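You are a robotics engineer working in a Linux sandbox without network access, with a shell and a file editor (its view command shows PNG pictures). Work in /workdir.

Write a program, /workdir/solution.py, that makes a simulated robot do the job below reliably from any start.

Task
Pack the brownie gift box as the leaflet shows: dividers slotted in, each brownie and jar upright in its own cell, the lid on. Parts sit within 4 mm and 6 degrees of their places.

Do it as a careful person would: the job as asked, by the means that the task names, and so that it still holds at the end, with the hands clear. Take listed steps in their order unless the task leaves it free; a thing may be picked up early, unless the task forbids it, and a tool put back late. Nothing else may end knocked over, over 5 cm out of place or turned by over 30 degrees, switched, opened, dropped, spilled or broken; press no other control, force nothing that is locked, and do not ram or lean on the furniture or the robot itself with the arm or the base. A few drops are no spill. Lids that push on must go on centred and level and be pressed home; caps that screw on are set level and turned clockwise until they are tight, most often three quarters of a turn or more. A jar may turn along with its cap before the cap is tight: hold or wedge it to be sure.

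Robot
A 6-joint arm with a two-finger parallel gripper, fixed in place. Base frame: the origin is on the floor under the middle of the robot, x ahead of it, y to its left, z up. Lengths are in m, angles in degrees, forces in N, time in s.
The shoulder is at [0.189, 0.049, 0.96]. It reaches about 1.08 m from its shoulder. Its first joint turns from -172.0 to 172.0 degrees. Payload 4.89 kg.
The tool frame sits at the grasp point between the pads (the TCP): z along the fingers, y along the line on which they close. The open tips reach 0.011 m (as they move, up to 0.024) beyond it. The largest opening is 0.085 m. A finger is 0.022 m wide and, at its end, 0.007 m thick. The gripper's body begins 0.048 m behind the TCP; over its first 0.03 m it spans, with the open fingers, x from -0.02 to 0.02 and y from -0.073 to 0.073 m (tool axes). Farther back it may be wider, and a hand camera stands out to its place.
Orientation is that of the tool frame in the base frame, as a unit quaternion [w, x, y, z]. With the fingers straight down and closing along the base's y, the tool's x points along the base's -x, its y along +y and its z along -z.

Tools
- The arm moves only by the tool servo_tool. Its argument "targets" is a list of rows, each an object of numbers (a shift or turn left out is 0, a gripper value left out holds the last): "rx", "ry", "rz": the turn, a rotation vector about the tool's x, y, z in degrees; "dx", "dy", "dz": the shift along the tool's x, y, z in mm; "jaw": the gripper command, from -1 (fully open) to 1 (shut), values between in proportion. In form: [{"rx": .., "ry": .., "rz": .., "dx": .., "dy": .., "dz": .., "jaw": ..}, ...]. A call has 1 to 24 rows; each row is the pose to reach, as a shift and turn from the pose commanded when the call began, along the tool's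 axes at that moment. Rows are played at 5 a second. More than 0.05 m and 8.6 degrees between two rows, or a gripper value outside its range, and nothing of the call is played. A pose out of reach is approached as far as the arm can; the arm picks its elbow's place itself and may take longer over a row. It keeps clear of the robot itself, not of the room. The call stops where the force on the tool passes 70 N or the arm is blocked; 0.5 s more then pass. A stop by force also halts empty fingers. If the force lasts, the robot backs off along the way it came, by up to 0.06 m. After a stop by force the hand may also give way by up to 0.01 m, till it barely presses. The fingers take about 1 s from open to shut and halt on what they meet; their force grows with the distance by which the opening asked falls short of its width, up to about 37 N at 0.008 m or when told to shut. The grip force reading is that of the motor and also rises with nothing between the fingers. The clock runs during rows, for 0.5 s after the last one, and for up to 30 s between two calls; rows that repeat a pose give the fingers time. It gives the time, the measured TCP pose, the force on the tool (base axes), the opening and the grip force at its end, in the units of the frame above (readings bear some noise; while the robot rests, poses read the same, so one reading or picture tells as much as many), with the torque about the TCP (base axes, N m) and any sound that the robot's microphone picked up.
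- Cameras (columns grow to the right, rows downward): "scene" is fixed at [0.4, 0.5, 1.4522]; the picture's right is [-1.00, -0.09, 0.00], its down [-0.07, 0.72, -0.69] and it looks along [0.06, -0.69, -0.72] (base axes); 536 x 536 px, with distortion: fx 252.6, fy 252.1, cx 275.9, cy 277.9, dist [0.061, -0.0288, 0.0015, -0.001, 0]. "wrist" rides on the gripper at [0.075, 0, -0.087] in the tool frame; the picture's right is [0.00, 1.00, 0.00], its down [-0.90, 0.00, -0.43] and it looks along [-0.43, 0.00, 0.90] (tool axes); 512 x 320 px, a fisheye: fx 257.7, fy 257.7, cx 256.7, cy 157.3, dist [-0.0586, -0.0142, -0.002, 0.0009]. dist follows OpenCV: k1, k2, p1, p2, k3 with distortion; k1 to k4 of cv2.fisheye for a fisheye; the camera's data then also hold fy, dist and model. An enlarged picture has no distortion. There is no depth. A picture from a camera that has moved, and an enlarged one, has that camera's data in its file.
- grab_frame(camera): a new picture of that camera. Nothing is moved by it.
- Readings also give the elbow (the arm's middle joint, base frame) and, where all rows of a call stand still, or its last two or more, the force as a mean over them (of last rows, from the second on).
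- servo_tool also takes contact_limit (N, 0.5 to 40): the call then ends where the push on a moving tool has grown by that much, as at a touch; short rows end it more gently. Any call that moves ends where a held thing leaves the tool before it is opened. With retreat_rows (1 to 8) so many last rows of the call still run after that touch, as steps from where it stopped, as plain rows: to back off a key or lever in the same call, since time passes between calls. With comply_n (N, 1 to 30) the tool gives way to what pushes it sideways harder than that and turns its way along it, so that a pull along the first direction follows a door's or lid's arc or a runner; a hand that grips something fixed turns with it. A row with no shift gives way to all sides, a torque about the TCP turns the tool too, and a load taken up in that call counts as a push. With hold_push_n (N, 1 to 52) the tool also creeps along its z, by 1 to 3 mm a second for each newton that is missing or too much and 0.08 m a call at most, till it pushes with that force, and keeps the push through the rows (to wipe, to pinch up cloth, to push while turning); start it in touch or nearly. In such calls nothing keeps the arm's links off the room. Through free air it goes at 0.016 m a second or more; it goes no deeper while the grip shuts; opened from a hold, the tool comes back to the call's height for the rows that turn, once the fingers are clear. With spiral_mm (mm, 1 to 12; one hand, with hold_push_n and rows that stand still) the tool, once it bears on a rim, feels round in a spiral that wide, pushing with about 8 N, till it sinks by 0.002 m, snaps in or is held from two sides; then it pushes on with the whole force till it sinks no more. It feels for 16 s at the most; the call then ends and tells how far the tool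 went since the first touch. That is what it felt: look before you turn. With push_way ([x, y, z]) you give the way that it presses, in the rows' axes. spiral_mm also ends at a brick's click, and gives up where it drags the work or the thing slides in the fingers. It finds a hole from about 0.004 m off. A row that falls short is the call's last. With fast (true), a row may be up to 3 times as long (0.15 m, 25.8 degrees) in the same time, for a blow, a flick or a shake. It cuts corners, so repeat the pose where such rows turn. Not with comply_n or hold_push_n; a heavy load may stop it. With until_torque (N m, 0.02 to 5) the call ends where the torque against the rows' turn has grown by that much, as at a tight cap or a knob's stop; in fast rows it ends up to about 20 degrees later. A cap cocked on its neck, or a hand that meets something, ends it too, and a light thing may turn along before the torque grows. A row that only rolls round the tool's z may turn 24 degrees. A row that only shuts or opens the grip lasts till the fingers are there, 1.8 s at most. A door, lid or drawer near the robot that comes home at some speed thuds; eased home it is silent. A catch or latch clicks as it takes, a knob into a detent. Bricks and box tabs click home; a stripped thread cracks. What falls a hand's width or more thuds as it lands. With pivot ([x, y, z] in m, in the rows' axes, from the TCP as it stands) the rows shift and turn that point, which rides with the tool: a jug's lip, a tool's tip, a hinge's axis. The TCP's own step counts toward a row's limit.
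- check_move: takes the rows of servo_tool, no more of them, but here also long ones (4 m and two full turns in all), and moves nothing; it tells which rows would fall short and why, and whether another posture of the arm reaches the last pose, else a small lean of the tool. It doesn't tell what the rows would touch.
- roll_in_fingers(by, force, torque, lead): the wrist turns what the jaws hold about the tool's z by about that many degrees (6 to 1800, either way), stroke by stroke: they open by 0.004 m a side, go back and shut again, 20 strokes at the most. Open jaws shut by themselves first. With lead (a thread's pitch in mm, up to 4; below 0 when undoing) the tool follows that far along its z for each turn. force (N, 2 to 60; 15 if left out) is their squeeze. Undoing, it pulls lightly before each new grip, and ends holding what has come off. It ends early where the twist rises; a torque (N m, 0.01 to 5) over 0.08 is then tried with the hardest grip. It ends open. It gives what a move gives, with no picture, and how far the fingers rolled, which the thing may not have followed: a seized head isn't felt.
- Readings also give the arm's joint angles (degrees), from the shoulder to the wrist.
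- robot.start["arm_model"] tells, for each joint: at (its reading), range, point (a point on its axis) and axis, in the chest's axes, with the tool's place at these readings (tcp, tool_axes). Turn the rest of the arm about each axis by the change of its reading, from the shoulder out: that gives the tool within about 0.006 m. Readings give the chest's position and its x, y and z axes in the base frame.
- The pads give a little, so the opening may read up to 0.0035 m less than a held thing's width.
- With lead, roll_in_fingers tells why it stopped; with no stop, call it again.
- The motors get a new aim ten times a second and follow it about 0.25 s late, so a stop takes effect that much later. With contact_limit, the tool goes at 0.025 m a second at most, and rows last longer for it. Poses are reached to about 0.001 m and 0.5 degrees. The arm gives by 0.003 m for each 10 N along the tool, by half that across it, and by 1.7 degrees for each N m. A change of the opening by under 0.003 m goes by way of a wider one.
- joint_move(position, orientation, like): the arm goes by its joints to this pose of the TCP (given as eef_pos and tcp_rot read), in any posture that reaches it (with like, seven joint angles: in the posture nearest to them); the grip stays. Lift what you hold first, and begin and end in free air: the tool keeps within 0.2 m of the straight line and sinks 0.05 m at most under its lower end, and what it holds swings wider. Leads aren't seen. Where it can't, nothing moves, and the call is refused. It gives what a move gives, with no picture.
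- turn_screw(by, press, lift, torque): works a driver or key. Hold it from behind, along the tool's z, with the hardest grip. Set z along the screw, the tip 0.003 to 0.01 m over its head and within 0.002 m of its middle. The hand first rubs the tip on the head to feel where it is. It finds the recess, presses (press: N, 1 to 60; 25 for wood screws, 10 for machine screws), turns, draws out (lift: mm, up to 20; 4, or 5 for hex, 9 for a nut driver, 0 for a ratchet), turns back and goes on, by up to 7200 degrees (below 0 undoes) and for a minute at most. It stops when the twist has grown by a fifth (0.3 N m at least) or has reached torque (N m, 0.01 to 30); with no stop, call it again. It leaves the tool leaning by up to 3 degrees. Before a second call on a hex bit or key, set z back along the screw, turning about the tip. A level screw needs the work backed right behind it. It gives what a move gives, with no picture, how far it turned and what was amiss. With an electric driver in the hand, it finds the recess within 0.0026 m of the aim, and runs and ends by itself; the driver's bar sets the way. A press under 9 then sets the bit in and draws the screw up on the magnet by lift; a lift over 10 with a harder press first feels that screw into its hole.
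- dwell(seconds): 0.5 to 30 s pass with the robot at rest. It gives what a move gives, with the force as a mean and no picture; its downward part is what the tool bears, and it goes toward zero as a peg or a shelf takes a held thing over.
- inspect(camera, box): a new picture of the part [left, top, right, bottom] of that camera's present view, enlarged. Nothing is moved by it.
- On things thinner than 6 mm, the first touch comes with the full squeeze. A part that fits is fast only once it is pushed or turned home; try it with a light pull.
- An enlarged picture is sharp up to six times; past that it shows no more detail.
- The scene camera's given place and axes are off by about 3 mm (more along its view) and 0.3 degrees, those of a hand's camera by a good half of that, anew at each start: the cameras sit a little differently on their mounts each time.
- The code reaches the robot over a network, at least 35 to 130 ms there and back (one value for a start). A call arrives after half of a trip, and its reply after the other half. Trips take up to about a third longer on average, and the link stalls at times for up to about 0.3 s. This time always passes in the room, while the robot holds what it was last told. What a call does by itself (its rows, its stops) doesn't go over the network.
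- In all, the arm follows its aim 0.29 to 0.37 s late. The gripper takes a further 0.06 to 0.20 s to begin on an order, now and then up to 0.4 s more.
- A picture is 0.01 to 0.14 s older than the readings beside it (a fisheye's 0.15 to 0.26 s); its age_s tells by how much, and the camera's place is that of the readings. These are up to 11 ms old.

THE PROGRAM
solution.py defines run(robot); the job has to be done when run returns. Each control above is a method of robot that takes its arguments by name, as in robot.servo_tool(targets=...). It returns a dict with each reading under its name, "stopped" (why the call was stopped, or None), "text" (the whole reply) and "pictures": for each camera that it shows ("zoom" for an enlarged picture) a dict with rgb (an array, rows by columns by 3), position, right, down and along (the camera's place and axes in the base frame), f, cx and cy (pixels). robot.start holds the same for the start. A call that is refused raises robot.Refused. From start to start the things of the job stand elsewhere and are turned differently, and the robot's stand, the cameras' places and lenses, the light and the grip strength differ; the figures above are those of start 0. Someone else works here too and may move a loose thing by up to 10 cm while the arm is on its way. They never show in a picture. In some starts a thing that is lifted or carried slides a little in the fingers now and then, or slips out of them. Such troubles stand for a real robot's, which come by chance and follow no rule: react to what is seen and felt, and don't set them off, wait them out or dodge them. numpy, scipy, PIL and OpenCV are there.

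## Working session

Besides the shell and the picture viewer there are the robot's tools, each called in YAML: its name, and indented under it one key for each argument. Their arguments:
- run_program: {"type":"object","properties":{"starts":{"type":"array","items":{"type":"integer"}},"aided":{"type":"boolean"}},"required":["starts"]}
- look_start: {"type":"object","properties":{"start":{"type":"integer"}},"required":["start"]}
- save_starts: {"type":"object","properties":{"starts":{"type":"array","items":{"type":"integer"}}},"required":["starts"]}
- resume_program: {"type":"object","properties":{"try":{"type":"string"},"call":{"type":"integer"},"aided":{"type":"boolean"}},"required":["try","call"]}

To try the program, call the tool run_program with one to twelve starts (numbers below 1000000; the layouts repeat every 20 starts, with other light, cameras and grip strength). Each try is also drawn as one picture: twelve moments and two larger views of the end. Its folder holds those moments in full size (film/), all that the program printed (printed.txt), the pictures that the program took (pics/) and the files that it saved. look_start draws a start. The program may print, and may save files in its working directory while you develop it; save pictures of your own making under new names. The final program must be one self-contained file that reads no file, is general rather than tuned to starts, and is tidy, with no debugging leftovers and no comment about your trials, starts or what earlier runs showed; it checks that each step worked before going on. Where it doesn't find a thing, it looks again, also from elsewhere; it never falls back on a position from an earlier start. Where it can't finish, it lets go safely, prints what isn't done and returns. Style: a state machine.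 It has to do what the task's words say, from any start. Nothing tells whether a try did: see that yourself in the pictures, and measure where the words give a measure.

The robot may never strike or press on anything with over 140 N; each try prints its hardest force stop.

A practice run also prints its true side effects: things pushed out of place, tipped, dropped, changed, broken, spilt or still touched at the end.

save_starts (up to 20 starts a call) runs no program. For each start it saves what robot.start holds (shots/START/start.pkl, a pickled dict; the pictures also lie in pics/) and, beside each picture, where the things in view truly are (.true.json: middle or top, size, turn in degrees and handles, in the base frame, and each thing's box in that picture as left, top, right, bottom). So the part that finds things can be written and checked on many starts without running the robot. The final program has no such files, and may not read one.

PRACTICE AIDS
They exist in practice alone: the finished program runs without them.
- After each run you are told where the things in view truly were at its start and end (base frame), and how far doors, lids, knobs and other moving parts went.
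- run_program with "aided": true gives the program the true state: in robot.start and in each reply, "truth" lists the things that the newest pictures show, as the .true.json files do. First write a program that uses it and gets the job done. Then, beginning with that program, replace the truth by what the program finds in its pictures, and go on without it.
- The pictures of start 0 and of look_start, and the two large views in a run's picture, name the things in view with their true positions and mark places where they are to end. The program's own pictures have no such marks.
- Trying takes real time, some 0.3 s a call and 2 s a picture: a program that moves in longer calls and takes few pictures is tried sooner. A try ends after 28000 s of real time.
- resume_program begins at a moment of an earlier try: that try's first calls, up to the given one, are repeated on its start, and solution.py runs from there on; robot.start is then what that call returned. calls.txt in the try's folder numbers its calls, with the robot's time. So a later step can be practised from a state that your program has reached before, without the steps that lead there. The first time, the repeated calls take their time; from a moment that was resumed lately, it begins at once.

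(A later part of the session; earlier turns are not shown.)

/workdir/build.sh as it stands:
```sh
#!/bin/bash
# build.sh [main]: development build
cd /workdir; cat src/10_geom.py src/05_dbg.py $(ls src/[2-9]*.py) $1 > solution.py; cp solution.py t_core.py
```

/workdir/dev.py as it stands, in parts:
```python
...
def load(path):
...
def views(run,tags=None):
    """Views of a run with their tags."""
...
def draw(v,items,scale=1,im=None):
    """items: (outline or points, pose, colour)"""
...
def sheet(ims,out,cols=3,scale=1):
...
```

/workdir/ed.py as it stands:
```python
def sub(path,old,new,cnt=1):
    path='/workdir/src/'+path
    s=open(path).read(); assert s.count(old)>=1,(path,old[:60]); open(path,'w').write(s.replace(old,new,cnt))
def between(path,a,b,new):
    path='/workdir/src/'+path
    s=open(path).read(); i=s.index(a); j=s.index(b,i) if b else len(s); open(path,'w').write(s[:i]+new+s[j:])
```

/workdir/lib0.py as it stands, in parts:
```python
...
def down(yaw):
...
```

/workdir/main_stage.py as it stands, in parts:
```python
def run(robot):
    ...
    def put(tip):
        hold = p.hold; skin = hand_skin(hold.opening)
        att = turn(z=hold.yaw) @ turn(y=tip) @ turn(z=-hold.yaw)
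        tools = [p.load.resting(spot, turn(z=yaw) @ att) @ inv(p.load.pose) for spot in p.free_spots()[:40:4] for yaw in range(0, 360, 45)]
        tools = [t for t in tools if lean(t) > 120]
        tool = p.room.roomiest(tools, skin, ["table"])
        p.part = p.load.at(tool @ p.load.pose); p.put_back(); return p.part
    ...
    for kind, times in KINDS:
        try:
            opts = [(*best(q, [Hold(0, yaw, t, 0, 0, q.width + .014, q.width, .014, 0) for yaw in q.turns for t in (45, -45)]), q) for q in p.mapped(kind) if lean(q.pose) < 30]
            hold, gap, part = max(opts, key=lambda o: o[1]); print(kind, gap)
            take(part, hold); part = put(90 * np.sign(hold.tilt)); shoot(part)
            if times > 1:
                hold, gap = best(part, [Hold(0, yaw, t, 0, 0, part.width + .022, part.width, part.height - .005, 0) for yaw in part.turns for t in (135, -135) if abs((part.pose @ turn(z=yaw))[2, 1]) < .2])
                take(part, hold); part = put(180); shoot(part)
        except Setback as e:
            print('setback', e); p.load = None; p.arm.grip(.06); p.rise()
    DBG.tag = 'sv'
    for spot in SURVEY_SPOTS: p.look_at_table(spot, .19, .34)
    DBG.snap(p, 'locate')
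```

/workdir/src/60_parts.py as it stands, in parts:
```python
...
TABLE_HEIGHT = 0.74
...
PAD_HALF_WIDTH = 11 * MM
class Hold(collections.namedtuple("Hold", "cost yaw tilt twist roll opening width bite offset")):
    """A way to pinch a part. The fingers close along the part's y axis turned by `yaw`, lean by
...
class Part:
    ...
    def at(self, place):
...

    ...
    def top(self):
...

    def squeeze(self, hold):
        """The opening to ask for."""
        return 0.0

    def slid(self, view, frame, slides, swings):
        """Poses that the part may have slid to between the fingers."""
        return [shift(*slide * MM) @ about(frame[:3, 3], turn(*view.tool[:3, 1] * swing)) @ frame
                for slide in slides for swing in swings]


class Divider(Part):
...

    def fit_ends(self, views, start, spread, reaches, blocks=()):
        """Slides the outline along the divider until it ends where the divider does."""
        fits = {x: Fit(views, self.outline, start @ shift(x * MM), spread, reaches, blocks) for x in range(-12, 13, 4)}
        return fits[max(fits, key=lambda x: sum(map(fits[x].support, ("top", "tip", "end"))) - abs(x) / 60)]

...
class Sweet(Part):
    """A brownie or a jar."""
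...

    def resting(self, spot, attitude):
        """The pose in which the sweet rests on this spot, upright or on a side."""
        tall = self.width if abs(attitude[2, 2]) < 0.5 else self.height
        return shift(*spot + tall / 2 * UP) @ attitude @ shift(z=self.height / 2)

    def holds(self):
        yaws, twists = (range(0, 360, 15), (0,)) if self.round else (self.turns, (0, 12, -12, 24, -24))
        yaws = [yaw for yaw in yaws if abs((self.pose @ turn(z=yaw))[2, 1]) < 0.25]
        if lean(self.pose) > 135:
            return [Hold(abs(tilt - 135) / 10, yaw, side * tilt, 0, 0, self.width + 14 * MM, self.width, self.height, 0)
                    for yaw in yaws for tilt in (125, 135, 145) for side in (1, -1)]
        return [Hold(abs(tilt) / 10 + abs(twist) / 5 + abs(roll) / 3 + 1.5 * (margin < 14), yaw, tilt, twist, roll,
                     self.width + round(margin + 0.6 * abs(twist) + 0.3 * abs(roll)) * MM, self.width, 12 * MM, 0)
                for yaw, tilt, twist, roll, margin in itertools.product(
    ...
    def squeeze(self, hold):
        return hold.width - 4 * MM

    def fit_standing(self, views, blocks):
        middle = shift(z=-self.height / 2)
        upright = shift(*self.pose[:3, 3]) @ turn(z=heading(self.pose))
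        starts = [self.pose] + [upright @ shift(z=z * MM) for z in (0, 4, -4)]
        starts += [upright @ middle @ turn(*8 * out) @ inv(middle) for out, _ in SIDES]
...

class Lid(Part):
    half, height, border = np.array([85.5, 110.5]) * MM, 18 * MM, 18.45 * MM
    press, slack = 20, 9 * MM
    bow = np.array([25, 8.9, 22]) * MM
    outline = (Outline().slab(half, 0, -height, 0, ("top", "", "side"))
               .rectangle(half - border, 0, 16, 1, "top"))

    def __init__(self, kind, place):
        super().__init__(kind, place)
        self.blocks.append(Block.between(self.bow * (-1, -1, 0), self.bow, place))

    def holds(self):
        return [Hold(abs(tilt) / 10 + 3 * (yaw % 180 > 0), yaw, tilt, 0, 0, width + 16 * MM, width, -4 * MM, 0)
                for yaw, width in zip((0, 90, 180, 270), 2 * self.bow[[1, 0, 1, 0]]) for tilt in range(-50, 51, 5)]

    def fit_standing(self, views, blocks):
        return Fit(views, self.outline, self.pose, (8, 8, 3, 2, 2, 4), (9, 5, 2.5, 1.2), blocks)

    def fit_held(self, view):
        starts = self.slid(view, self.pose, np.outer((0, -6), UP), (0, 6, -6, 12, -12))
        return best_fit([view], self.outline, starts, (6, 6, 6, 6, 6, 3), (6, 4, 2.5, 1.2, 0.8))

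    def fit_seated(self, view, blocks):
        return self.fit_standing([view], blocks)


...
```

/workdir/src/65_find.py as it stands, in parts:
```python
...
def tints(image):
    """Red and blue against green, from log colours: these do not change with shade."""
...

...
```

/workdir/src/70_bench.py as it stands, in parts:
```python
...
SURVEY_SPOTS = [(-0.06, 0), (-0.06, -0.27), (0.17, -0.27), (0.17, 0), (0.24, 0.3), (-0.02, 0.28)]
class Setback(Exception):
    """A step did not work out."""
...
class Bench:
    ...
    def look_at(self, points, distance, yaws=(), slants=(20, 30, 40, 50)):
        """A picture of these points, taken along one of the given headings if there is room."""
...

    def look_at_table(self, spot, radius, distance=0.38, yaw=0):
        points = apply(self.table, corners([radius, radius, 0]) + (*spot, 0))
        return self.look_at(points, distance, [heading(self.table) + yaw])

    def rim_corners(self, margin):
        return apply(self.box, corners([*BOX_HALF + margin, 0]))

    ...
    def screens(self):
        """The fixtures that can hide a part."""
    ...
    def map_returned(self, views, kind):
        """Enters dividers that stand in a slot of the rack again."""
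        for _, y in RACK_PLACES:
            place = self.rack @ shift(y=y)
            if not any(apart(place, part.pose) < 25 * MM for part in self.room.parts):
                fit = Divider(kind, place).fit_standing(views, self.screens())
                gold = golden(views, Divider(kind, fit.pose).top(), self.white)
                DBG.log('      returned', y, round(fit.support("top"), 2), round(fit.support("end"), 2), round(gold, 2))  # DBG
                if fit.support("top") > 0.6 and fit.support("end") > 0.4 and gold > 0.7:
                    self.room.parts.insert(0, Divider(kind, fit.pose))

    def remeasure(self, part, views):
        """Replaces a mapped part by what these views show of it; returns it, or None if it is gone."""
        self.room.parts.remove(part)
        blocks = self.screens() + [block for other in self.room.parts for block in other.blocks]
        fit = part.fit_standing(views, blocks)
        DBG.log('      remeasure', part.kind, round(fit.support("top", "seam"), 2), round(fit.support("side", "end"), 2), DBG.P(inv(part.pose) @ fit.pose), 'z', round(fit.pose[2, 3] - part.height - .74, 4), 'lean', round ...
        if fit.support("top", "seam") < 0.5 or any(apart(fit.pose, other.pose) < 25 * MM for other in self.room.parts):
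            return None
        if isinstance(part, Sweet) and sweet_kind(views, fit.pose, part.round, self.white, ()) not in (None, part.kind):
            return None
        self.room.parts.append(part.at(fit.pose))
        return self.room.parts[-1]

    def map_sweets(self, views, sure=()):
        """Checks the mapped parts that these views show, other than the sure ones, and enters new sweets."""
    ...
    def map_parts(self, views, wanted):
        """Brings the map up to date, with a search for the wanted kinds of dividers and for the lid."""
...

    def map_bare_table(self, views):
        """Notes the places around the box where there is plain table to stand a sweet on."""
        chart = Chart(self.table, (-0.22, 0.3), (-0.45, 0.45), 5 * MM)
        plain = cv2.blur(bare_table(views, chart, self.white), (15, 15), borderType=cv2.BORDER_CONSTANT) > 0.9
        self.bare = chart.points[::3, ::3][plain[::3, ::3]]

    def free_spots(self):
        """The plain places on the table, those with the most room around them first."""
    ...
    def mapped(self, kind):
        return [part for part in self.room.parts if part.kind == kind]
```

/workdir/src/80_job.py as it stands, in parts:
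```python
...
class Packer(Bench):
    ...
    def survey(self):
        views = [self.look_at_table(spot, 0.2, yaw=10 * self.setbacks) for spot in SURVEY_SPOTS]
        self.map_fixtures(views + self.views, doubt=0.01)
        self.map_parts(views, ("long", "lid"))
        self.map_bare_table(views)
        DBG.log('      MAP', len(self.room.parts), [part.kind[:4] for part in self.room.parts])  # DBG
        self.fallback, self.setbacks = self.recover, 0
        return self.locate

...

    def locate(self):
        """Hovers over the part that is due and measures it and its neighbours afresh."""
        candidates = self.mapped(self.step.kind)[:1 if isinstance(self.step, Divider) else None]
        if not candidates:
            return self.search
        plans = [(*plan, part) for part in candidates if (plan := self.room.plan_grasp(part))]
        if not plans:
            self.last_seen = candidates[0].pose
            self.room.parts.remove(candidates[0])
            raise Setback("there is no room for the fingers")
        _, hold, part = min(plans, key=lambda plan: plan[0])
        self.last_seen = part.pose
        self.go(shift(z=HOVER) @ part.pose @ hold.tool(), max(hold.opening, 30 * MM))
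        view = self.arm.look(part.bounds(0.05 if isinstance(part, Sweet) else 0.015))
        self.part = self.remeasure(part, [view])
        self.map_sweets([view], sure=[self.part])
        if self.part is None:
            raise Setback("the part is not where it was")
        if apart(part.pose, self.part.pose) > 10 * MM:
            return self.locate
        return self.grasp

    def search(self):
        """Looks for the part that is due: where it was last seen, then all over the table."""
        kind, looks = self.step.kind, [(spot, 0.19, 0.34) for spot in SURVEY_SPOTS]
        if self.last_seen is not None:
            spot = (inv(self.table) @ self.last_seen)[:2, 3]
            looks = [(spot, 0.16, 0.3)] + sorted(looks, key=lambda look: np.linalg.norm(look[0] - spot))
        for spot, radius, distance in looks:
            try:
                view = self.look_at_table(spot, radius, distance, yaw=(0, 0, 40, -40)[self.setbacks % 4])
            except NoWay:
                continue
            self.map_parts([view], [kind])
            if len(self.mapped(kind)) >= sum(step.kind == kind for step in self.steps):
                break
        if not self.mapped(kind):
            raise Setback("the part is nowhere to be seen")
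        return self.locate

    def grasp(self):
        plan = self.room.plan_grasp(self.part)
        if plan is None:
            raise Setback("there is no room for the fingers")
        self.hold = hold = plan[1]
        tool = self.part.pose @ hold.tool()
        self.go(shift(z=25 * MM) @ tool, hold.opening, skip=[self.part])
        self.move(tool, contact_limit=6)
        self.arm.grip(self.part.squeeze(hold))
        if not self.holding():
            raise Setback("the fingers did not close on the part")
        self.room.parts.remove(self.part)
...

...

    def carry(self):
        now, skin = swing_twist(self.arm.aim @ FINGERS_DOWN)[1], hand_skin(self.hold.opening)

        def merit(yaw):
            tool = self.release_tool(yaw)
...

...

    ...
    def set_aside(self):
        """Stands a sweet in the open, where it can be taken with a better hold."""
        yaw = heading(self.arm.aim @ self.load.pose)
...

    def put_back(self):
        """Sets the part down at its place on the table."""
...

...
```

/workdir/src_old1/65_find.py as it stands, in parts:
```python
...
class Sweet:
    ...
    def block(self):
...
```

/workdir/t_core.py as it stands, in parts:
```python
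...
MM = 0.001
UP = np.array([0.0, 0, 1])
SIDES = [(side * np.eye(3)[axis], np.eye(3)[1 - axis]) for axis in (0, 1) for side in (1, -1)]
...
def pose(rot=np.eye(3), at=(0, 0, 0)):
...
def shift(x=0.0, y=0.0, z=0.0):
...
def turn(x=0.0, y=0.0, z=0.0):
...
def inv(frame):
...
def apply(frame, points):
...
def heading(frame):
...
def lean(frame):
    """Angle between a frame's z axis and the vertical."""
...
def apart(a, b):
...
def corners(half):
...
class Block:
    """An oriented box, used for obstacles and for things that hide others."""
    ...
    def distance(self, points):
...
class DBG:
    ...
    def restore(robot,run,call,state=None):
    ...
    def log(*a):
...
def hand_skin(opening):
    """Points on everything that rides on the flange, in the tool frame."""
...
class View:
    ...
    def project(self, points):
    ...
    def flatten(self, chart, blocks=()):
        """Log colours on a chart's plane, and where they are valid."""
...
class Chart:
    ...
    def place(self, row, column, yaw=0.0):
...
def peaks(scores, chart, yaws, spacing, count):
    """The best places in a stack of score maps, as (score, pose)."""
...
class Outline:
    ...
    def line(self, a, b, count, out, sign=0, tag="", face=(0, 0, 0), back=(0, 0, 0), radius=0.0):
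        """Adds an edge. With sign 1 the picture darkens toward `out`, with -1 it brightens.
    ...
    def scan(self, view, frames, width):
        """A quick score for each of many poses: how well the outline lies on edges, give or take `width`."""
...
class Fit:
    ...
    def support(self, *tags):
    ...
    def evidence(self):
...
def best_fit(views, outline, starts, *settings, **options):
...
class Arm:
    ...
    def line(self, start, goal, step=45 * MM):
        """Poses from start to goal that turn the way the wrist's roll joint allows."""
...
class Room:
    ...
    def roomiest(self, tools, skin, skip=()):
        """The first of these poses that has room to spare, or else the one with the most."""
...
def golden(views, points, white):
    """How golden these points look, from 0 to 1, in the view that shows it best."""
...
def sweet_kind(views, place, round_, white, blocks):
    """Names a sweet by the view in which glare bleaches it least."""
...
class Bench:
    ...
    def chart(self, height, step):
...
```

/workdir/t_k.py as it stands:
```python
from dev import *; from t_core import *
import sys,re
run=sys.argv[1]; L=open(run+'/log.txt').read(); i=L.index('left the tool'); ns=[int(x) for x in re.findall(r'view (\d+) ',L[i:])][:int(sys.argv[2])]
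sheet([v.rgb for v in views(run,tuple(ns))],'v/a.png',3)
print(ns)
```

```bash
cd /workdir && cat > t_st.py <<'E'
from dev import *; from t_core import *
import sys
run=sys.argv[1]; S=pickle.load(open(run+'/stage.pkl','rb')); V={v.n:v for v in views(run)}; ims=[]
for kind,P,ns,others in S:
    for n in ns:
        v=V[n]; c=v.project(apply(P,[(0,0,-.016)]))[0].astype(int); ims.append(cv2.resize(v.rgb[max(c[1]-150,0):c[1]+150,max(c[0]-150,0):c[0]+150],(300,300)))
sheet(ims,'v/a.png',4)
E
python3 t_st.py runs/024_start105; grep -E "NOREACH|stopped|SETB" runs/024_start105/log.txt | cut -c1-220 | tail -20
```

```text
    t232.0 n19 [674.2 104.1 767.8] err[-0.5 -0.2  3.2] F[0.4, 0.8, 0.3] T[0.0, 0.05, 0.01] w38.0 g13.4 {'contact_limit': 3}  stopped in row 18: the force on the tool changed by as much as was asked; the commanded pose no
    t265.8 n19 [ 745.7 -301.8  769.5] err[-0.6 -0.3  4.9] F[-0.3, -1.1, 0.4] T[0.02, -0.01, 0.01] w38.2 g12.9 {'contact_limit': 3}  stopped in row 17: the force on the tool changed by as much as was asked; the commanded 
    t298.9 n19 [ 747.1 -283.5  779.1] err[ 0.7 -0.6  5. ] F[-0.4, 0.3, -0.7] T[-0.02, 0.01, -0.02] w38.7 g18.3 {'contact_limit': 3}  stopped in row 17: the force on the tool changed by as much as was asked; the commanded
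    t335.0 n19 [385.8 -69.9 770.1] err[-0.1  0.7  4.7] F[0.2, -0.4, 1.3] T[-0.02, 0.0, -0.02] w40.9 g18.1 {'contact_limit': 3}  stopped in row 17: the force on the tool changed by as much as was asked; the commanded pose
    t373.2 n19 [731.2 -99.9 770. ] err[ 0.2 -0.   4.6] F[0.1, -0.1, 0.5] T[-0.02, 0.03, -0.01] w41.4 g17.0 {'contact_limit': 3}  stopped in row 17: the force on the tool changed by as much as was asked; the commanded pos
    t414.8 n19 [ 751.7 -395.2  767.9] err[-0.1 -0.7  2.5] F[0.6, 0.4, 1.2] T[0.02, -0.04, -0.04] w40.9 g17.5 {'contact_limit': 3}  stopped in row 18: the force on the tool changed by as much as was asked; the commanded p
      NOREACH [ 794.8 -394.5  768.4] [  -0. -135.   -0.] would fall short: row 20, 21, 22 (row 20: joint 3 at its end (1 is at the shoulder); short by 0.021 m and 2.0 degrees; n
      NOREACH [ 794.8 -394.5  768.4] [-166.3    0.    68.9] would fall short: row 21, 22 (row 21: joint 3 at its end (1 is at the shoulder); short by 0.02 m and 2.0 degrees; no cle
```

View /workdir/v/a.png

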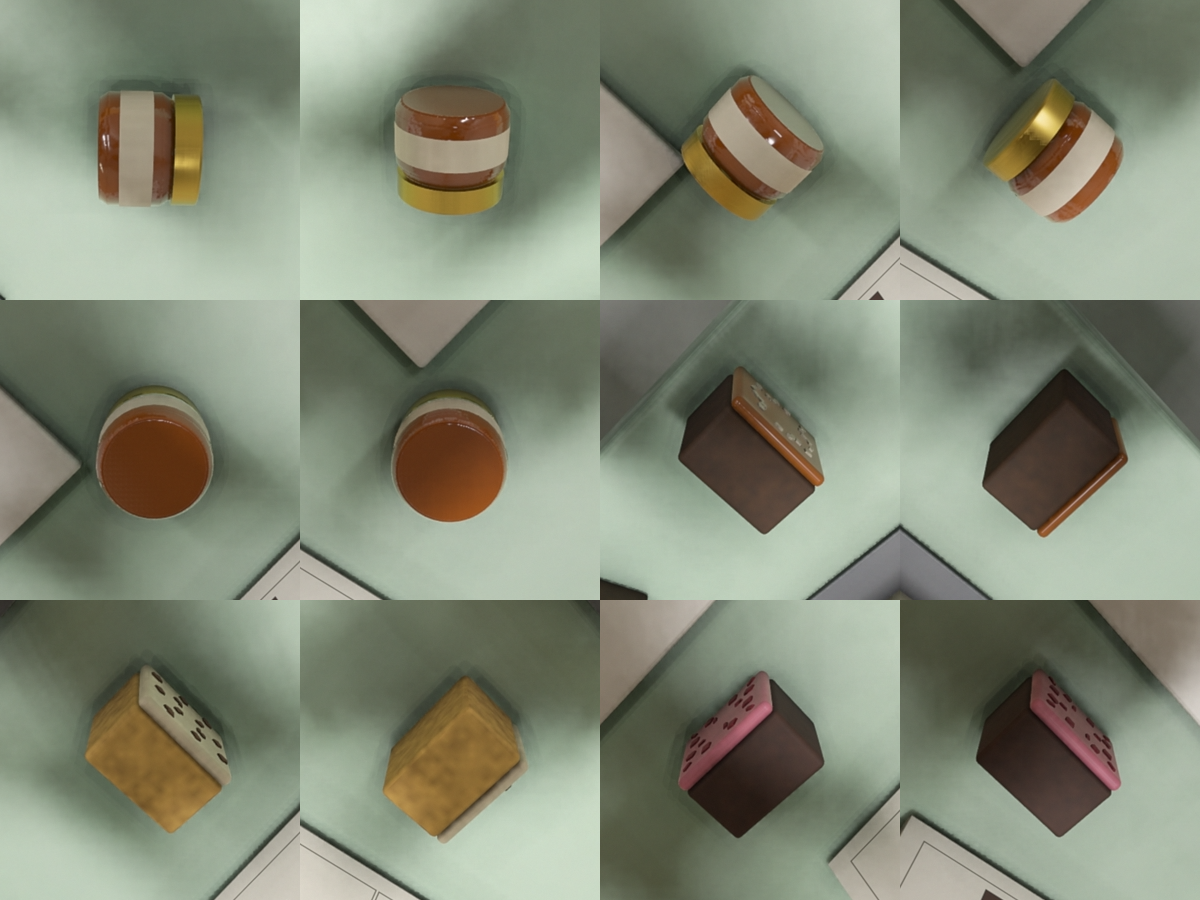

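```bash
cd /workdir && python3 - <<'E'
from ed import *
between('60_parts.py','''    def resting(self, spot, attitude):''','''    def squeeze(self, hold):
        return hold.width - 4''','''    def resting(self, spot, attitude):
        """The pose in which the sweet rests on this spot: upright, on a side or upside down."""
        tall = self.width if abs(attitude[2, 2]) < 0.5 else self.height
        return shift(*spot + tall / 2 * UP) @ attitude @ shift(z=self.height / 2)

    def holds(self):
        yaws, twists = (range(0, 360, 15), (0,)) if self.round else (self.turns, (0, 12, -12, 24, -24))
        return [Hold(abs(tilt) / 10 + abs(twist) / 5 + abs(roll) / 3 + 1.5 * (margin < 14), yaw, tilt, twist, roll,
                     self.width + round(margin + 0.6 * abs(twist) + 0.3 * abs(roll)) * MM, self.width, 12 * MM, 0)
                for yaw, tilt, twist, roll, margin in itertools.product(
                    yaws, range(-50, 51, 10), twists, (0, 8, -8, 16, -16), (14, 9))]

''')
sub('60_parts.py','''class Lid(Part):''','''class Toppled(Sweet):
    """A sweet that lies on a side or upside down. Its own top still carries its frame."""

    @staticmethod
    @functools.cache
    def shape(round_):
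        outline = copy.copy(Sweet.shape(round_))
        for out, along in SIDES:
            if round_:
                outline.line(-1 * MM * UP, -8 * MM * UP, 2, out, radius=19 * MM)
                outline.line(-13 * MM * UP, -30 * MM * UP, 4, out, radius=19.65 * MM)
            else:
                middle = out * 20.1 * MM - 5.2 * MM * UP
                outline.line(middle - along * 18 * MM, middle + along * 18 * MM, 12, -UP, 1, "border", out)
        return outline

    def holds(self):
        """Holds that lean by about 45 degrees allow a quarter turn; the others just move the sweet."""
        holds = []
        for yaw, side, slant in itertools.product(self.turns, (1, -1), (45, 35, 55, 20, 0, -20)):
            tilt = 90 * round(lean(self.pose) / 90) - slant
            bite = 12 * MM if tilt < 120 else self.height - 12 * MM + 2 * PAD_HALF_WIDTH * np.sin(np.radians(tilt))
            if abs((self.pose @ turn(z=yaw))[2, 1]) < 0.5:
                holds.append(Hold(abs(slant - 45) / 5, yaw, side * tilt, 0, 0, self.width + 14 * MM,
                                  self.width, bite, side * 3 * MM))
        return holds

    def fit_standing(self, views, blocks, reach=12 * MM):
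        """Tries every way of lying, within `reach` of the present place."""
        spot, steps = apply(self.pose, -self.height / 2 * UP), np.arange(-reach, reach + MM, 3 * MM)
        spot[2] = TABLE_HEIGHT + 3 * MM
        shifts, starts = np.array([shift(x, y) for x in steps for y in steps]), []
        for tip, span in ((0, 90), (90, 360), (180, 90)):
            for yaw in range(0, span, 10):
                frames = shifts @ self.resting(spot, turn(z=yaw) @ turn(y=tip))
                scores = sum(self.outline.scan(view, frames, 2 * MM) for view in views)
                starts.append((scores.max(), frames[scores.argmax()]))
        starts = [frame for _, frame in sorted(starts, key=lambda start: -start[0])[:12]]
        return best_fit(views, self.outline, starts, (4, 4, 4, 6, 6, 0.01 if self.round else 6), (4, 2.5, 1.2), blocks)


class Lid(Part):''')
E
./build.sh; cat > t_tp.py <<'E'
from dev import *; from t_core import *
import sys,time
rng=np.random.default_rng(0); ims=[]
for run in sys.argv[1:]:
  S=pickle.load(open(run+'/stage.pkl','rb')); V={v.n:v for v in views(run,('stage',))}
  for kind,P,ns,others in S:
    for vs in ([V[n] for n in ns],[V[ns[0]]],[V[ns[1]]]):
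        t=time.time(); q=Toppled(kind,shift(*rng.uniform(-.012,.012,2))@P); fit=q.fit_standing(vs,[],.021)
        e=inv(P)@fit.pose; c=lambda T:apply(T,-q.height/2*UP)
        print(kind,len(vs),'true lean',round(lean(P)),'lean',round(lean(fit.pose)),'axis err',round(lean(e)),'d',np.round((c(fit.pose)-c(P))*1000,1),'sup',round(fit.support(),2),'ev',round(fit.evidence()),round(time.time()-t,1))
        if len(vs)==2:
            for v in vs:
                u=v.project(c(P)[None])[0].astype(int); im=draw(v,[(q.outline,fit.pose,(0,0,255))]); ims.append(cv2.resize(im[max(u[1]-110,0):u[1]+110,max(u[0]-110,0):u[0]+110],(220,220)))
sheet(ims,'v/a.png',6)
E
python3 t_tp.py runs/024_start105
```

```text
jar 2 true lean 90 lean 92 axis err 2 d [-0.2  0.1 -0.4] sup 0.72 ev 52 3.6
jar 1 true lean 90 lean 91 axis err 2 d [-0.6  0.6 -1. ] sup 0.82 ev 33 1.6
jar 1 true lean 90 lean 92 axis err 2 d [-0.4 -0.1  0.4] sup 0.78 ev 32 1.7
jar 2 true lean 90 lean 91 axis err 3 d [-0.4  0.7  0.3] sup 0.76 ev 58 3.3
jar 1 true lean 90 lean 92 axis err 3 d [-0.4  0.7  0.4] sup 0.81 ev 34 1.7
jar 1 true lean 90 lean 91 axis err 3 d [-0.3  0.9 -1. ] sup 0.79 ev 31 1.6
jar 2 true lean 180 lean 180 axis err 0 d [ 1.6  0.7 -2. ] sup 0.59 ev 30 3.1
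jar 1 true lean 180 lean 179 axis err 1 d [ 1.2  0.5 -1.4] sup 0.57 ev 14 1.5
jar 1 true lean 180 lean 179 axis err 1 d [ 1.7  0.9 -2.4] sup 0.68 ev 22 1.4
toffee 2 true lean 90 lean 90 axis err 1 d [-0.6  0.4  0.6] sup 0.73 ev 52 4.3
toffee 1 true lean 90 lean 90 axis err 0 d [-0.6  0.5  0.7] sup 0.91 ev 41 2.6
toffee 1 true lean 90 lean 92 axis err 2 d [-0.5  0.8  1.2] sup 0.62 ev 18 1.6
blondie 2 true lean 90 lean 91 axis err 1 d [1.1 2.3 0.2] sup 0.72 ev 51 4.6
blondie 1 true lean 90 lean 90 axis err 0 d [0.7 2.8 1.6] sup 0.83 ev 34 1.9
blondie 1 true lean 90 lean 91 axis err 1 d [1.1 2.2 0.4] sup 0.63 ev 18 1.9
raspberry 2 true lean 90 lean 90 axis err 0 d [ 0.6 -0.6  0.4] sup 0.81 ev 65 3.3
raspberry 1 true lean 90 lean 91 axis err 1 d [ 0.6 -0.5  0.9] sup 0.77 ev 30 1.7
raspberry 1 true lean 90 lean 90 axis err 1 d [ 0.7 -0.6  0.7] sup 0.81 ev 33 1.6
```

```bash
cd /workdir && python3 t_k.py runs/012_start26 3; grep -A3 -B8 "left the tool" runs/012_start26/log.txt | cut -c1-170
```

```text
[21, 22, 23]
    t132.2 n16 [610.9  56.2 857.7] err[-2.2  0.5  1. ] F[0.0, 0.08, -0.14] T[0.0, 0.03, -0.01] w29.8 g0.0    
    view 20 locate
      remeasure short 0.94 0.87 [0.1 2.5 0.1] [ 0.  -0.  -0.4] z 0.0055 lean 0.0
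grasp short
      plan short 4.2 (0.0, 0.0, 0.0, 0.0, 0.0, 0.016, 0.003, 0.018, 0.0)
    t134.9 n6 [613.7  57.5 810.2] err[ 0.6 -0.7 -1.7] F[0.21, 0.09, -0.01] T[0.01, -0.04, 0.0] w15.8 g0.1    
    t137.1 n3 [612.6  57.5 785.4] err[-0.5 -0.7 -1.5] F[0.38, 0.2, 0.01] T[0.03, 0.01, 0.01] w15.8 g0.0 {'contact_limit': 6}   
    t139.1 n3 [612.6  57.5 785.4] err[-0.3 -0.5 -1.1] F[-0.14, -0.15, 0.0] T[0.0, 0.0, -0.02] w2.9 g34.5    
    t141.2 n6 [611.1  58.8 855.6] err[-1.8  0.8 -0.9] F[1.7, 0.2, -0.7] T[0.03, -0.04, 0.02] w0.1 g32.0   stopped in row 6: the held thing left the tool; the commanded po

SETBACK 141.2 grasp short a move was cut short stopped in row 6: the held thi [-48. 249. 115.]
recover short
```

View /workdir/v/a.png

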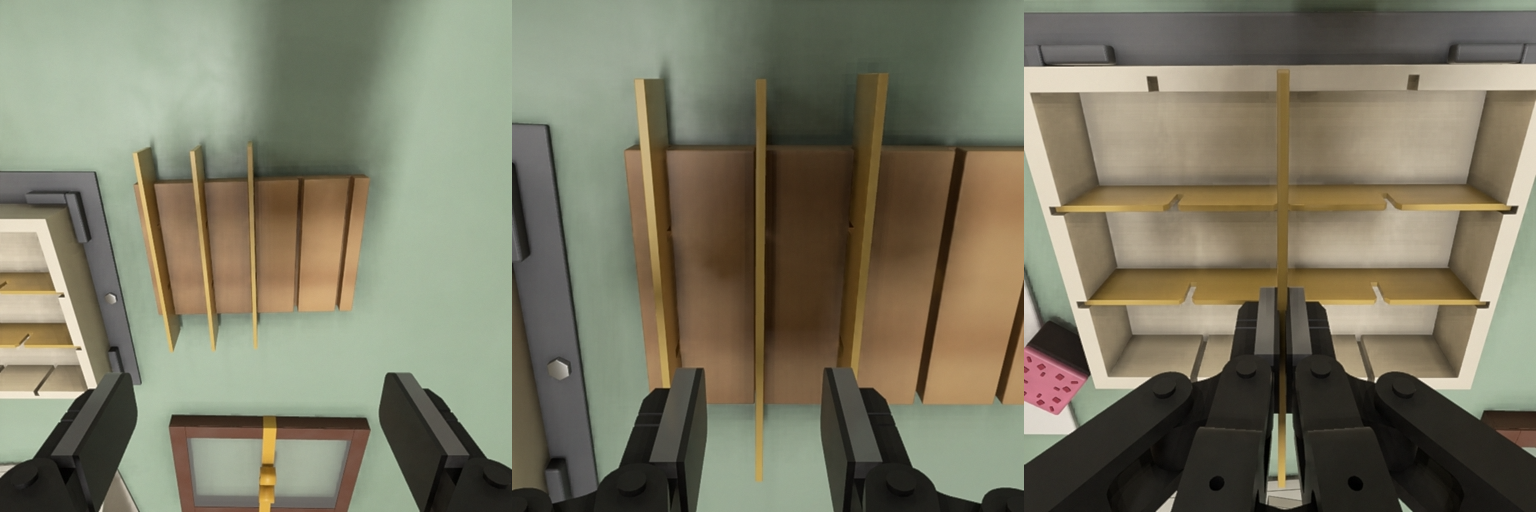

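```bash
cd /workdir && for f in runs/01[0-4]*/log.txt runs/02*/log.txt; do grep -B3 "left the tool" $f | grep -E "^    t" | sed -E 's/ F\[.*w([0-9.]+) g[0-9.]+ */ w\1 /' | cut -c1-110 | sed "s|^|${f:5:12}|"; done | grep -B1 "stopped" | grep -v '^--'
```

```text
010_start13/    t341.2 n3 [ 760.5 -195.5  775.4] err[ 0.5 -0.1  0.3] w40.9 
010_start13/    t343.3 n5 [ 760.4 -195.8  845.3] err[ 0.4 -0.4  0.2] w37.2 stopped in row 5: the held thing left the tool;
010_start13/    t383.8 n3 [ 765.8 -294.3  781.1] err[0.3 0.8 0.5] w40.9 
010_start13/    t386.6 n5 [ 766.3 -294.9  850.2] err[ 0.8  0.2 -0.4] w36.8 stopped in row 5: the held thing left the tool;
011_start13/    t502.3 n3 [ 766.  -293.5  785.9] err[0.5 0.4 0.8] w41.0 
011_start13/    t505.2 n6 [ 765.6 -294.4  855.4] err[ 0.1 -0.5  0.3] w36.6 stopped in row 6: the held thing left the tool;
012_start21/    t354.6 n5 [ 774.  -563.   853.7] err[0.5 0.2 0. ] w34.7 
012_start21/    t355.4 n12 [ 774.  -562.9  853.8] err[  64.1 -353.2    0.6] w36.8 stopped in row 1: the held thing left th
012_start24/    t518.1 n6 [ 809.3 -352.8  856.5] err[-1.1  0.8  0.1] w40.9 
012_start24/    t520.3 n11 [ 734.1 -135.2  854.5] err[ 24.5 -69.6   3.6] w37.6 stopped in row 8: the held thing left the t
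012_start26/    t139.1 n3 [612.6  57.5 785.4] err[-0.3 -0.5 -1.1] w2.9 
012_start26/    t141.2 n6 [611.1  58.8 855.6] err[-1.8  0.8 -0.9] w0.1 stopped in row 6: the held thing left the tool; the
014_start66/    t425.4 n3 [ 549.7 -584.3  787.1] err[0.5 0.6 0.1] w41.4 
014_start66/    t427.7 n5 [ 548.9 -585.4  856.2] err[-0.3 -0.5 -0.8] w36.9 stopped in row 5: the held thing left the tool;
014_start68/    t423.6 n5 [ 511.4 -299.8  854. ] err[0.2 0.  1. ] w40.9 
014_start68/    t426.2 n13 [ 631.9 -108.2  848.9] err[-29.9 -44.5  -1.7] w37.3 stopped in row 10: the held thing left the 
014_start69/    t162.2 n3 [630.4 124.9 785.2] err[ 0.1  0.1 -0.9] w2.7 
014_start69/    t164.2 n5 [629.3 126.9 856.3] err[-1.   2.1  0.2] w0.0 stopped in row 5: the held thing left the tool; the
014_start72/    t496.1 n6 [ 336.6 -215.   850.3] err[ 0.4  0.2 -0.4] w41.0 
014_start72/    t499.5 n24 [ 400.3 -145.   850.2] err[-64.9 -73.   -0.6] w37.8 stopped in row 14: the held thing left the 
021_start103    t120.4 n3 [ 481.7 -152.1  786.7] err[-0.1  1.4  0.4] w2.5 
021_start103    t122.5 n6 [ 482.5 -153.8  855.5] err[ 0.7 -0.3 -0.8] w0.1 stopped in row 6: the held thing left the tool; 
021_start103    t670.0 n5 [ 649.6 -414.3  855.7] err[-1.7 -1.5 -0.5] w0.0 
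021_start103    t670.9 n13 [ 649.5 -414.2  855.5] err[351.8  11.9  -2.2] w0.0 stopped in row 1: the held thing left the to
021_start93/    t304.0 n3 [ 607.2 -508.9  787.7] err[ 0.8  0.7 -0. ] w38.0 
021_start93/    t306.6 n5 [ 605.8 -508.6  857.9] err[-0.6  1.   0.2] w34.6 stopped in row 5: the held thing left the tool;
```

```bash
cd /workdir && cat >> src/65_find.py <<'E'


def find_strays(views, chart, white, blocks):
    """Places on the chart where something brown or golden shows that the blocks do not account for."""
    warm, count = 0, 0
    blocks = [Block(block.frame, block.half + 4 * MM) for block in blocks]
    for view in views:
        image, valid = view.flatten(chart, blocks)
        warm = warm + valid * ((tints(image) - white) @ (1, -1) > 0.25)
        count = count + valid
    share = cv2.blur(warm / np.maximum(count, 1), (int(30 * MM / chart.step),) * 2)
    DBG.log('      strays', [(round(score, 2), np.round(place[:2, 3], 3)) for score, place in peaks(share[None], chart, [0], 0.06, 4)])  # DBG
    return [place for score, place in peaks(share[None], chart, [0], 0.06, 4) if score > 0.3]
E
./build.sh; cat > t_sy.py <<'E'
from dev import *; from t_core import *
import sys,time,os
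run=sys.argv[1]
L=[l for l in open(f'runs/{run}/log.txt') if l.startswith('locate')]
call=int(L[0].split('#')[1]); os.chdir('/tmp')
p,s=DBG.restore(None,run,call); sv=views(f'/workdir/runs/{run}',('survey',))
out=[]; DBG.log=lambda *a: out.append(a[1])
t=time.time(); find_strays(sv,p.chart(0,3*MM),p.white,p.room.blocks(['table'])); t=time.time()-t
full=out[-1]; res=[]
for q in [q for q in p.room.parts if isinstance(q,Sweet)][::2]:
    find_strays(sv,p.chart(0,3*MM),p.white,p.room.blocks(['table',q])); d=[np.linalg.norm(x-q.pose[:2,3]) for _,x in out[-1]]; k=int(np.argmin(d))
    res.append(f'{q.kind[:2]}{out[-1][k][0]:.1f}/{k}/{d[k]*1000:.0f}')
print(run,len(p.room.parts),f'{t:.1f}s',[(s,np.round(apply(inv(p.table),[*x,.74])[:2],2).tolist()) for s,x in full if s>.2],*res)
E
for r in 022_start123 022_start102 022_start105 022_start107 022_start80 022_start97 021_start78 021_start79 021_start84 021_start93; do python3 t_sy.py $r; done
```

```text
022_start123 15 0.4s [(1.0, [0.27, -0.4]), (0.98, [0.16, -0.12]), (0.56, [0.16, -0.24])] to1.0/1/7 ja0.8/2/3 to1.0/1/7 ra1.0/0/6 bl0.9/2/2
022_start102 18 0.6s [(0.22, [0.09, -0.36])] to1.0/0/8 to0.6/0/6 ra1.0/0/8 ra1.0/0/3 to1.0/0/7 bl0.5/0/4
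022_start105 17 0.6s [(0.24, [-0.17, -0.26])] to0.9/0/4 to1.0/0/1 ra1.0/0/16 bl0.6/0/9 pi1.0/0/6 bl0.5/0/4
022_start107 18 0.8s [(0.33, [0.01, -0.33])] to0.8/0/5 to1.0/0/4 to1.0/0/6 ra1.0/0/2 bl0.8/0/3 ja0.7/0/11
022_start80 18 0.6s [] to0.8/0/9 ja0.8/0/2 to1.0/0/8 pi1.0/0/6 ra1.0/0/5 bl0.6/0/1
022_start97 17 0.5s [(0.42, [-0.08, -0.17]), (0.42, [0.12, -0.35]), (0.37, [-0.14, 0.3])] to0.9/0/8 to0.9/0/2 ja0.6/0/12 to1.0/0/7 ra1.0/0/7 pi0.6/0/9
021_start78 17 0.8s [(0.64, [0.22, -0.38])] to1.0/0/7 to0.9/0/4 to1.0/0/8 ra0.6/1/4 bl0.8/0/4 ra1.0/0/4
021_start79 18 0.7s [] to1.0/0/2 ja0.7/0/24 to1.0/0/5 to1.0/0/2 pi1.0/0/2 bl0.5/0/6
021_start84 18 0.8s [] to0.6/0/6 to0.9/0/2 ra1.0/0/7 ja0.9/0/15 ra1.0/0/5 pi1.0/0/6
021_start93 17 0.6s [(0.83, [0.07, -0.39])] to0.9/0/13 ja1.0/0/7 to0.6/1/17 ra1.0/0/6 ra1.0/0/3 pi1.0/0/13
```

```bash
cd /workdir && python3 - <<'E'
from ed import *
sub('60_parts.py','(45, 35, 55, 20, 0, -20)','(45, 35, 55, 20, 0)')
sub('60_parts.py','''    def slid(self, view, frame''','''    def shown_by(self, fit, views, white):
        """Whether what was fitted is this part."""
        return fit.support("top", "seam") > 0.5

    def slid(self, view, frame''')
sub('60_parts.py','''    def fit_ends(self, views''','''    def shown_by(self, fit, views, white):
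        return fit.support("top") > 0.35 and golden(views, self.at(fit.pose).top(), white) > 0.6

    def fit_ends(self, views''')
sub('60_parts.py','''        return hold.width - 4 * MM

''','''        return hold.width - 4 * MM

    def shown_by(self, fit, views, white):
        return fit.support("top", "seam") > 0.5 and sweet_kind(views, fit.pose, self.round, white, ()) in (None, self.kind)

''')
sub('60_parts.py','''    def fit_standing(self, views, blocks, reach=12 * MM):''','''    def shown_by(self, fit, views, white):
        return fit.support() > 0.5 and lean(fit.pose) > 45

    def fit_standing(self, views, blocks, reach=12 * MM):''')
between('70_bench.py','''        if fit.support("top", "seam") < 0.5 or any(apart''','''        self.room.parts.append(part.at(fit.pose))''','''        if not part.shown_by(fit, views, self.white) or any(apart(fit.pose, other.pose) < 25 * MM for other in self.room.parts):
            return None
''')
sub('70_bench.py','''    def map_bare_table(self, views):''','''    def map_strays(self, views):
        """Takes a closer look at whatever these views show on the table that the map lacks."""
        for place in find_strays(views, self.chart(0, 3 * MM), self.white, self.room.blocks(skip=["table"])):
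            closer = []
            for yaw in (45, -45):
                if all(block.distance(place[:3, 3]) > 10 * MM for part in self.room.parts for block in part.blocks):
                    closer += self.glance((inv(self.table) @ place)[:2, 3], 0.07, 0.26, yaw)
                    self.map_sweets(closer)
            if len(closer) == 2:
                self.map_toppled(closer, place)

    def map_toppled(self, views, place):
        blocks = self.screens() + [block for part in self.room.parts for block in part.blocks]
        fits = {part: part.fit_standing(views, blocks, 24 * MM) for part in (Toppled("jar", place), Toppled("brownie", place))}
        part = max(fits, key=lambda part: fits[part].evidence())
        DBG.log('      toppled', [(q.kind, round(f.support(), 2), round(lean(f.pose))) for q, f in fits.items()], DBG.P(fits[part].pose))  # DBG
        if part.shown_by(fits[part], views, self.white) and not self.taken(fits[part].pose):
            self.room.parts.append(part.at(fits[part].pose))

    def taken(self, place):
        return any(apart(place, part.pose) < 25 * MM for part in self.room.parts)

    def map_bare_table(self, views):''')
sub('70_bench.py',''' or any(apart(fit.pose, other.pose) < 25 * MM for other in self.room.parts):''',''' or self.taken(fit.pose):''')
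sub('70_bench.py','''if not any(apart(place, part.pose) < 25 * MM for part in self.room.parts):''','''if not self.taken(place):''')
between('70_bench.py','''    def look_at_table(self''','''    def rim_corners''','''    def glance(self, spot, radius, distance, yaw):
        """A picture of this part of the table, in a list; none if the hand cannot get there."""
        points = apply(self.table, corners([radius, radius, 0]) + (*spot, 0))
        try:
            return [self.look_at(points, distance, [heading(self.table) + yaw])]
        except NoWay:
            return []

''')
sub('80_job.py','''        views = [self.look_at_table(spot, 0.2, yaw=10 * self.setbacks) for spot in SURVEY_SPOTS]
''','''        views = [view for spot in SURVEY_SPOTS for view in self.glance(spot, 0.2, 0.38, 10 * self.setbacks)]
''')
sub('80_job.py','''        self.map_bare_table(views)
''','''        self.map_strays(views)
        self.map_bare_table(views)
''')
between('80_job.py','''        for spot, radius, distance in looks:''','''    def grasp(self):''','''        views, needed = [], sum(step.kind == kind for step in self.steps)
        for look in looks:
            new = self.glance(*look, yaw=(0, 0, 40, -40)[self.setbacks % 4])
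            if new:
                views += new
                self.map_parts(new, [kind])
            if len(self.mapped(kind)) >= needed:
                return self.locate
        if views:
            self.map_strays(views)
        if not self.candidates():
            raise Setback("the part is nowhere to be seen")
        return self.locate

''')
sub('80_job.py','''        candidates = self.mapped(self.step.kind)[:1 if isinstance(self.step, Divider) else None]
''','''        candidates = self.candidates()
''')
sub('80_job.py','''    def locate(self):''','''    def candidates(self):
        """The mapped parts that could be the one that is due; a toppled sweet comes last."""
        step, parts = self.step, self.mapped(self.step.kind)
        if not isinstance(step, Sweet):
            return parts[:1]
        return parts or [part for part in self.room.parts if isinstance(part, Toppled) and part.round == step.round]

    def locate(self):''')
sub('80_job.py','''    def carry(self):
''','''    def carry(self):
        if isinstance(self.load, Toppled):
            return self.set_aside
''')
between('80_job.py','''        """Stands a sweet in the open''','''    def put_back''','''        """Sets a sweet down in the open, as near to upright as the hold allows, to be taken anew."""
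        tip = 90 * np.sign(self.hold.tilt) * np.ceil((abs(self.hold.tilt) - 55) / 90)
        attitudes = [turn(z=heading(self.table) + yaw) @ turn(y=tip) @ turn(z=-self.hold.yaw)
                     for yaw in (90, -90, 45, -45, 135, -135, 0, 180)]
        tools = [self.load.resting(spot, attitude) @ inv(self.load.pose)
                 for spot in self.free_spots()[:40:4] for attitude in attitudes]
        tool = self.room.roomiest(tools, hand_skin(self.hold.opening), ["table"])
        self.part = (Toppled if tip else Sweet)(self.load.kind, tool @ self.load.pose)
        return self.put_back

''')
sub('70_bench.py','''        return [part for part in self.room.parts if part.kind == kind]''','''        return [part for part in self.room.parts if part.kind == kind and not isinstance(part, Toppled)]''')
E
grep -n "look_at_table" src/*.py; python3 - <<'E'
s=open('/workdir/main_stage.py').read()
s=s.replace("        except Setback as e:","        except (Setback, StopIteration) as e:")
s=s[:s.index("    DBG.tag = 'sv'")]+'''    p.room.parts = [q for q in p.room.parts if lean(q.pose) < 30]; p.last_seen = None; p.hold = None
    p.run(p.locate)
'''
s=s.replace("for yaw in range(0, 360, 45)]","for yaw in (70, -110, 35, -20, 125, 160, 200, -55)]")
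open('/workdir/main_stage.py','w').write(s)
E
(cat main_stage.py; echo "RUN, CALL, KINDS = '022_start105', 156, [('jar',1),('jar',2),('toffee',2),('blondie',2),('pistachio',1)]") > /tmp/m.py; ./build.sh /tmp/m.py; python3 -c "import t_core"
```

```text
(no output)
```

resume_program:
  try: "022_start105"
  call: 156

```text
start 105: the program ran to its end; ended at 742 s after 428 calls; force stops 0; side effects: none; picture: runs/025_start105/film.png
truly, at the start (base frame, m): long gold divider middle [0.491, 0.219, 0.762], turned 4.0 degrees; long gold divider middle [0.493, 0.183, 0.762], turned 4.0 degrees; short gold divider middle [0.496, 0.147, 0.762], turned 4.0 degrees; short gold divider middle [0.499, 0.111, 0.762], turned 4.0 degrees; short gold divider middle [0.502, 0.076, 0.762], turned 4.0 degrees; toffee sauce jar middle [0.534, -0.497, 0.763], turned -89.0 degrees; toffee sauce jar middle [0.517, -0.378, 0.763], turned 58.0 degrees; toffee brownie middle [0.398, -0.382, 0.755], turned -39.0 degrees; toffee brownie middle [0.401, -0.276, 0.755], turned -98.0 degrees; toffee brownie middle [0.395, -0.205, 0.755], turned -66.0 degrees; toffee brownie middle [0.592, -0.576, 0.755], turned 97.0 degrees; pistachio brownie middle [0.509, -0.569, 0.755], turned 18.0 degrees; pistachio brownie middle [0.383, -0.472, 0.755], turned -24.0 degrees; raspberry brownie middle [0.703, -0.567, 0.755], turned -156.0 degrees; raspberry brownie middle [0.638, -0.479, 0.761], turned 76.0 degrees; blondie middle [0.84, -0.483, 0.755], turned 25.0 degrees
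truly, at the end (base frame, m): 
jar 0.02651301364213145
take jar True 0.0376; jar 0.025835725753653244
take jar True 0.0381; take jar True 0.0388; toffee 0.018057881438646745
take toffee True 0.0414; take toffee True 0.0405; blondie 0.02331299318813131
take blondie True 0.0411; take blondie True 0.0413; pistachio 0.02157574644739026
take pistachio True 0.0405; Not done: jar, jar, toffee brownie, toffee brownie, toffee brownie, toffee brownie, pistachio brownie, pistachio brownie, raspberry brownie, raspberry brownie, blondie, blondie, lid
```

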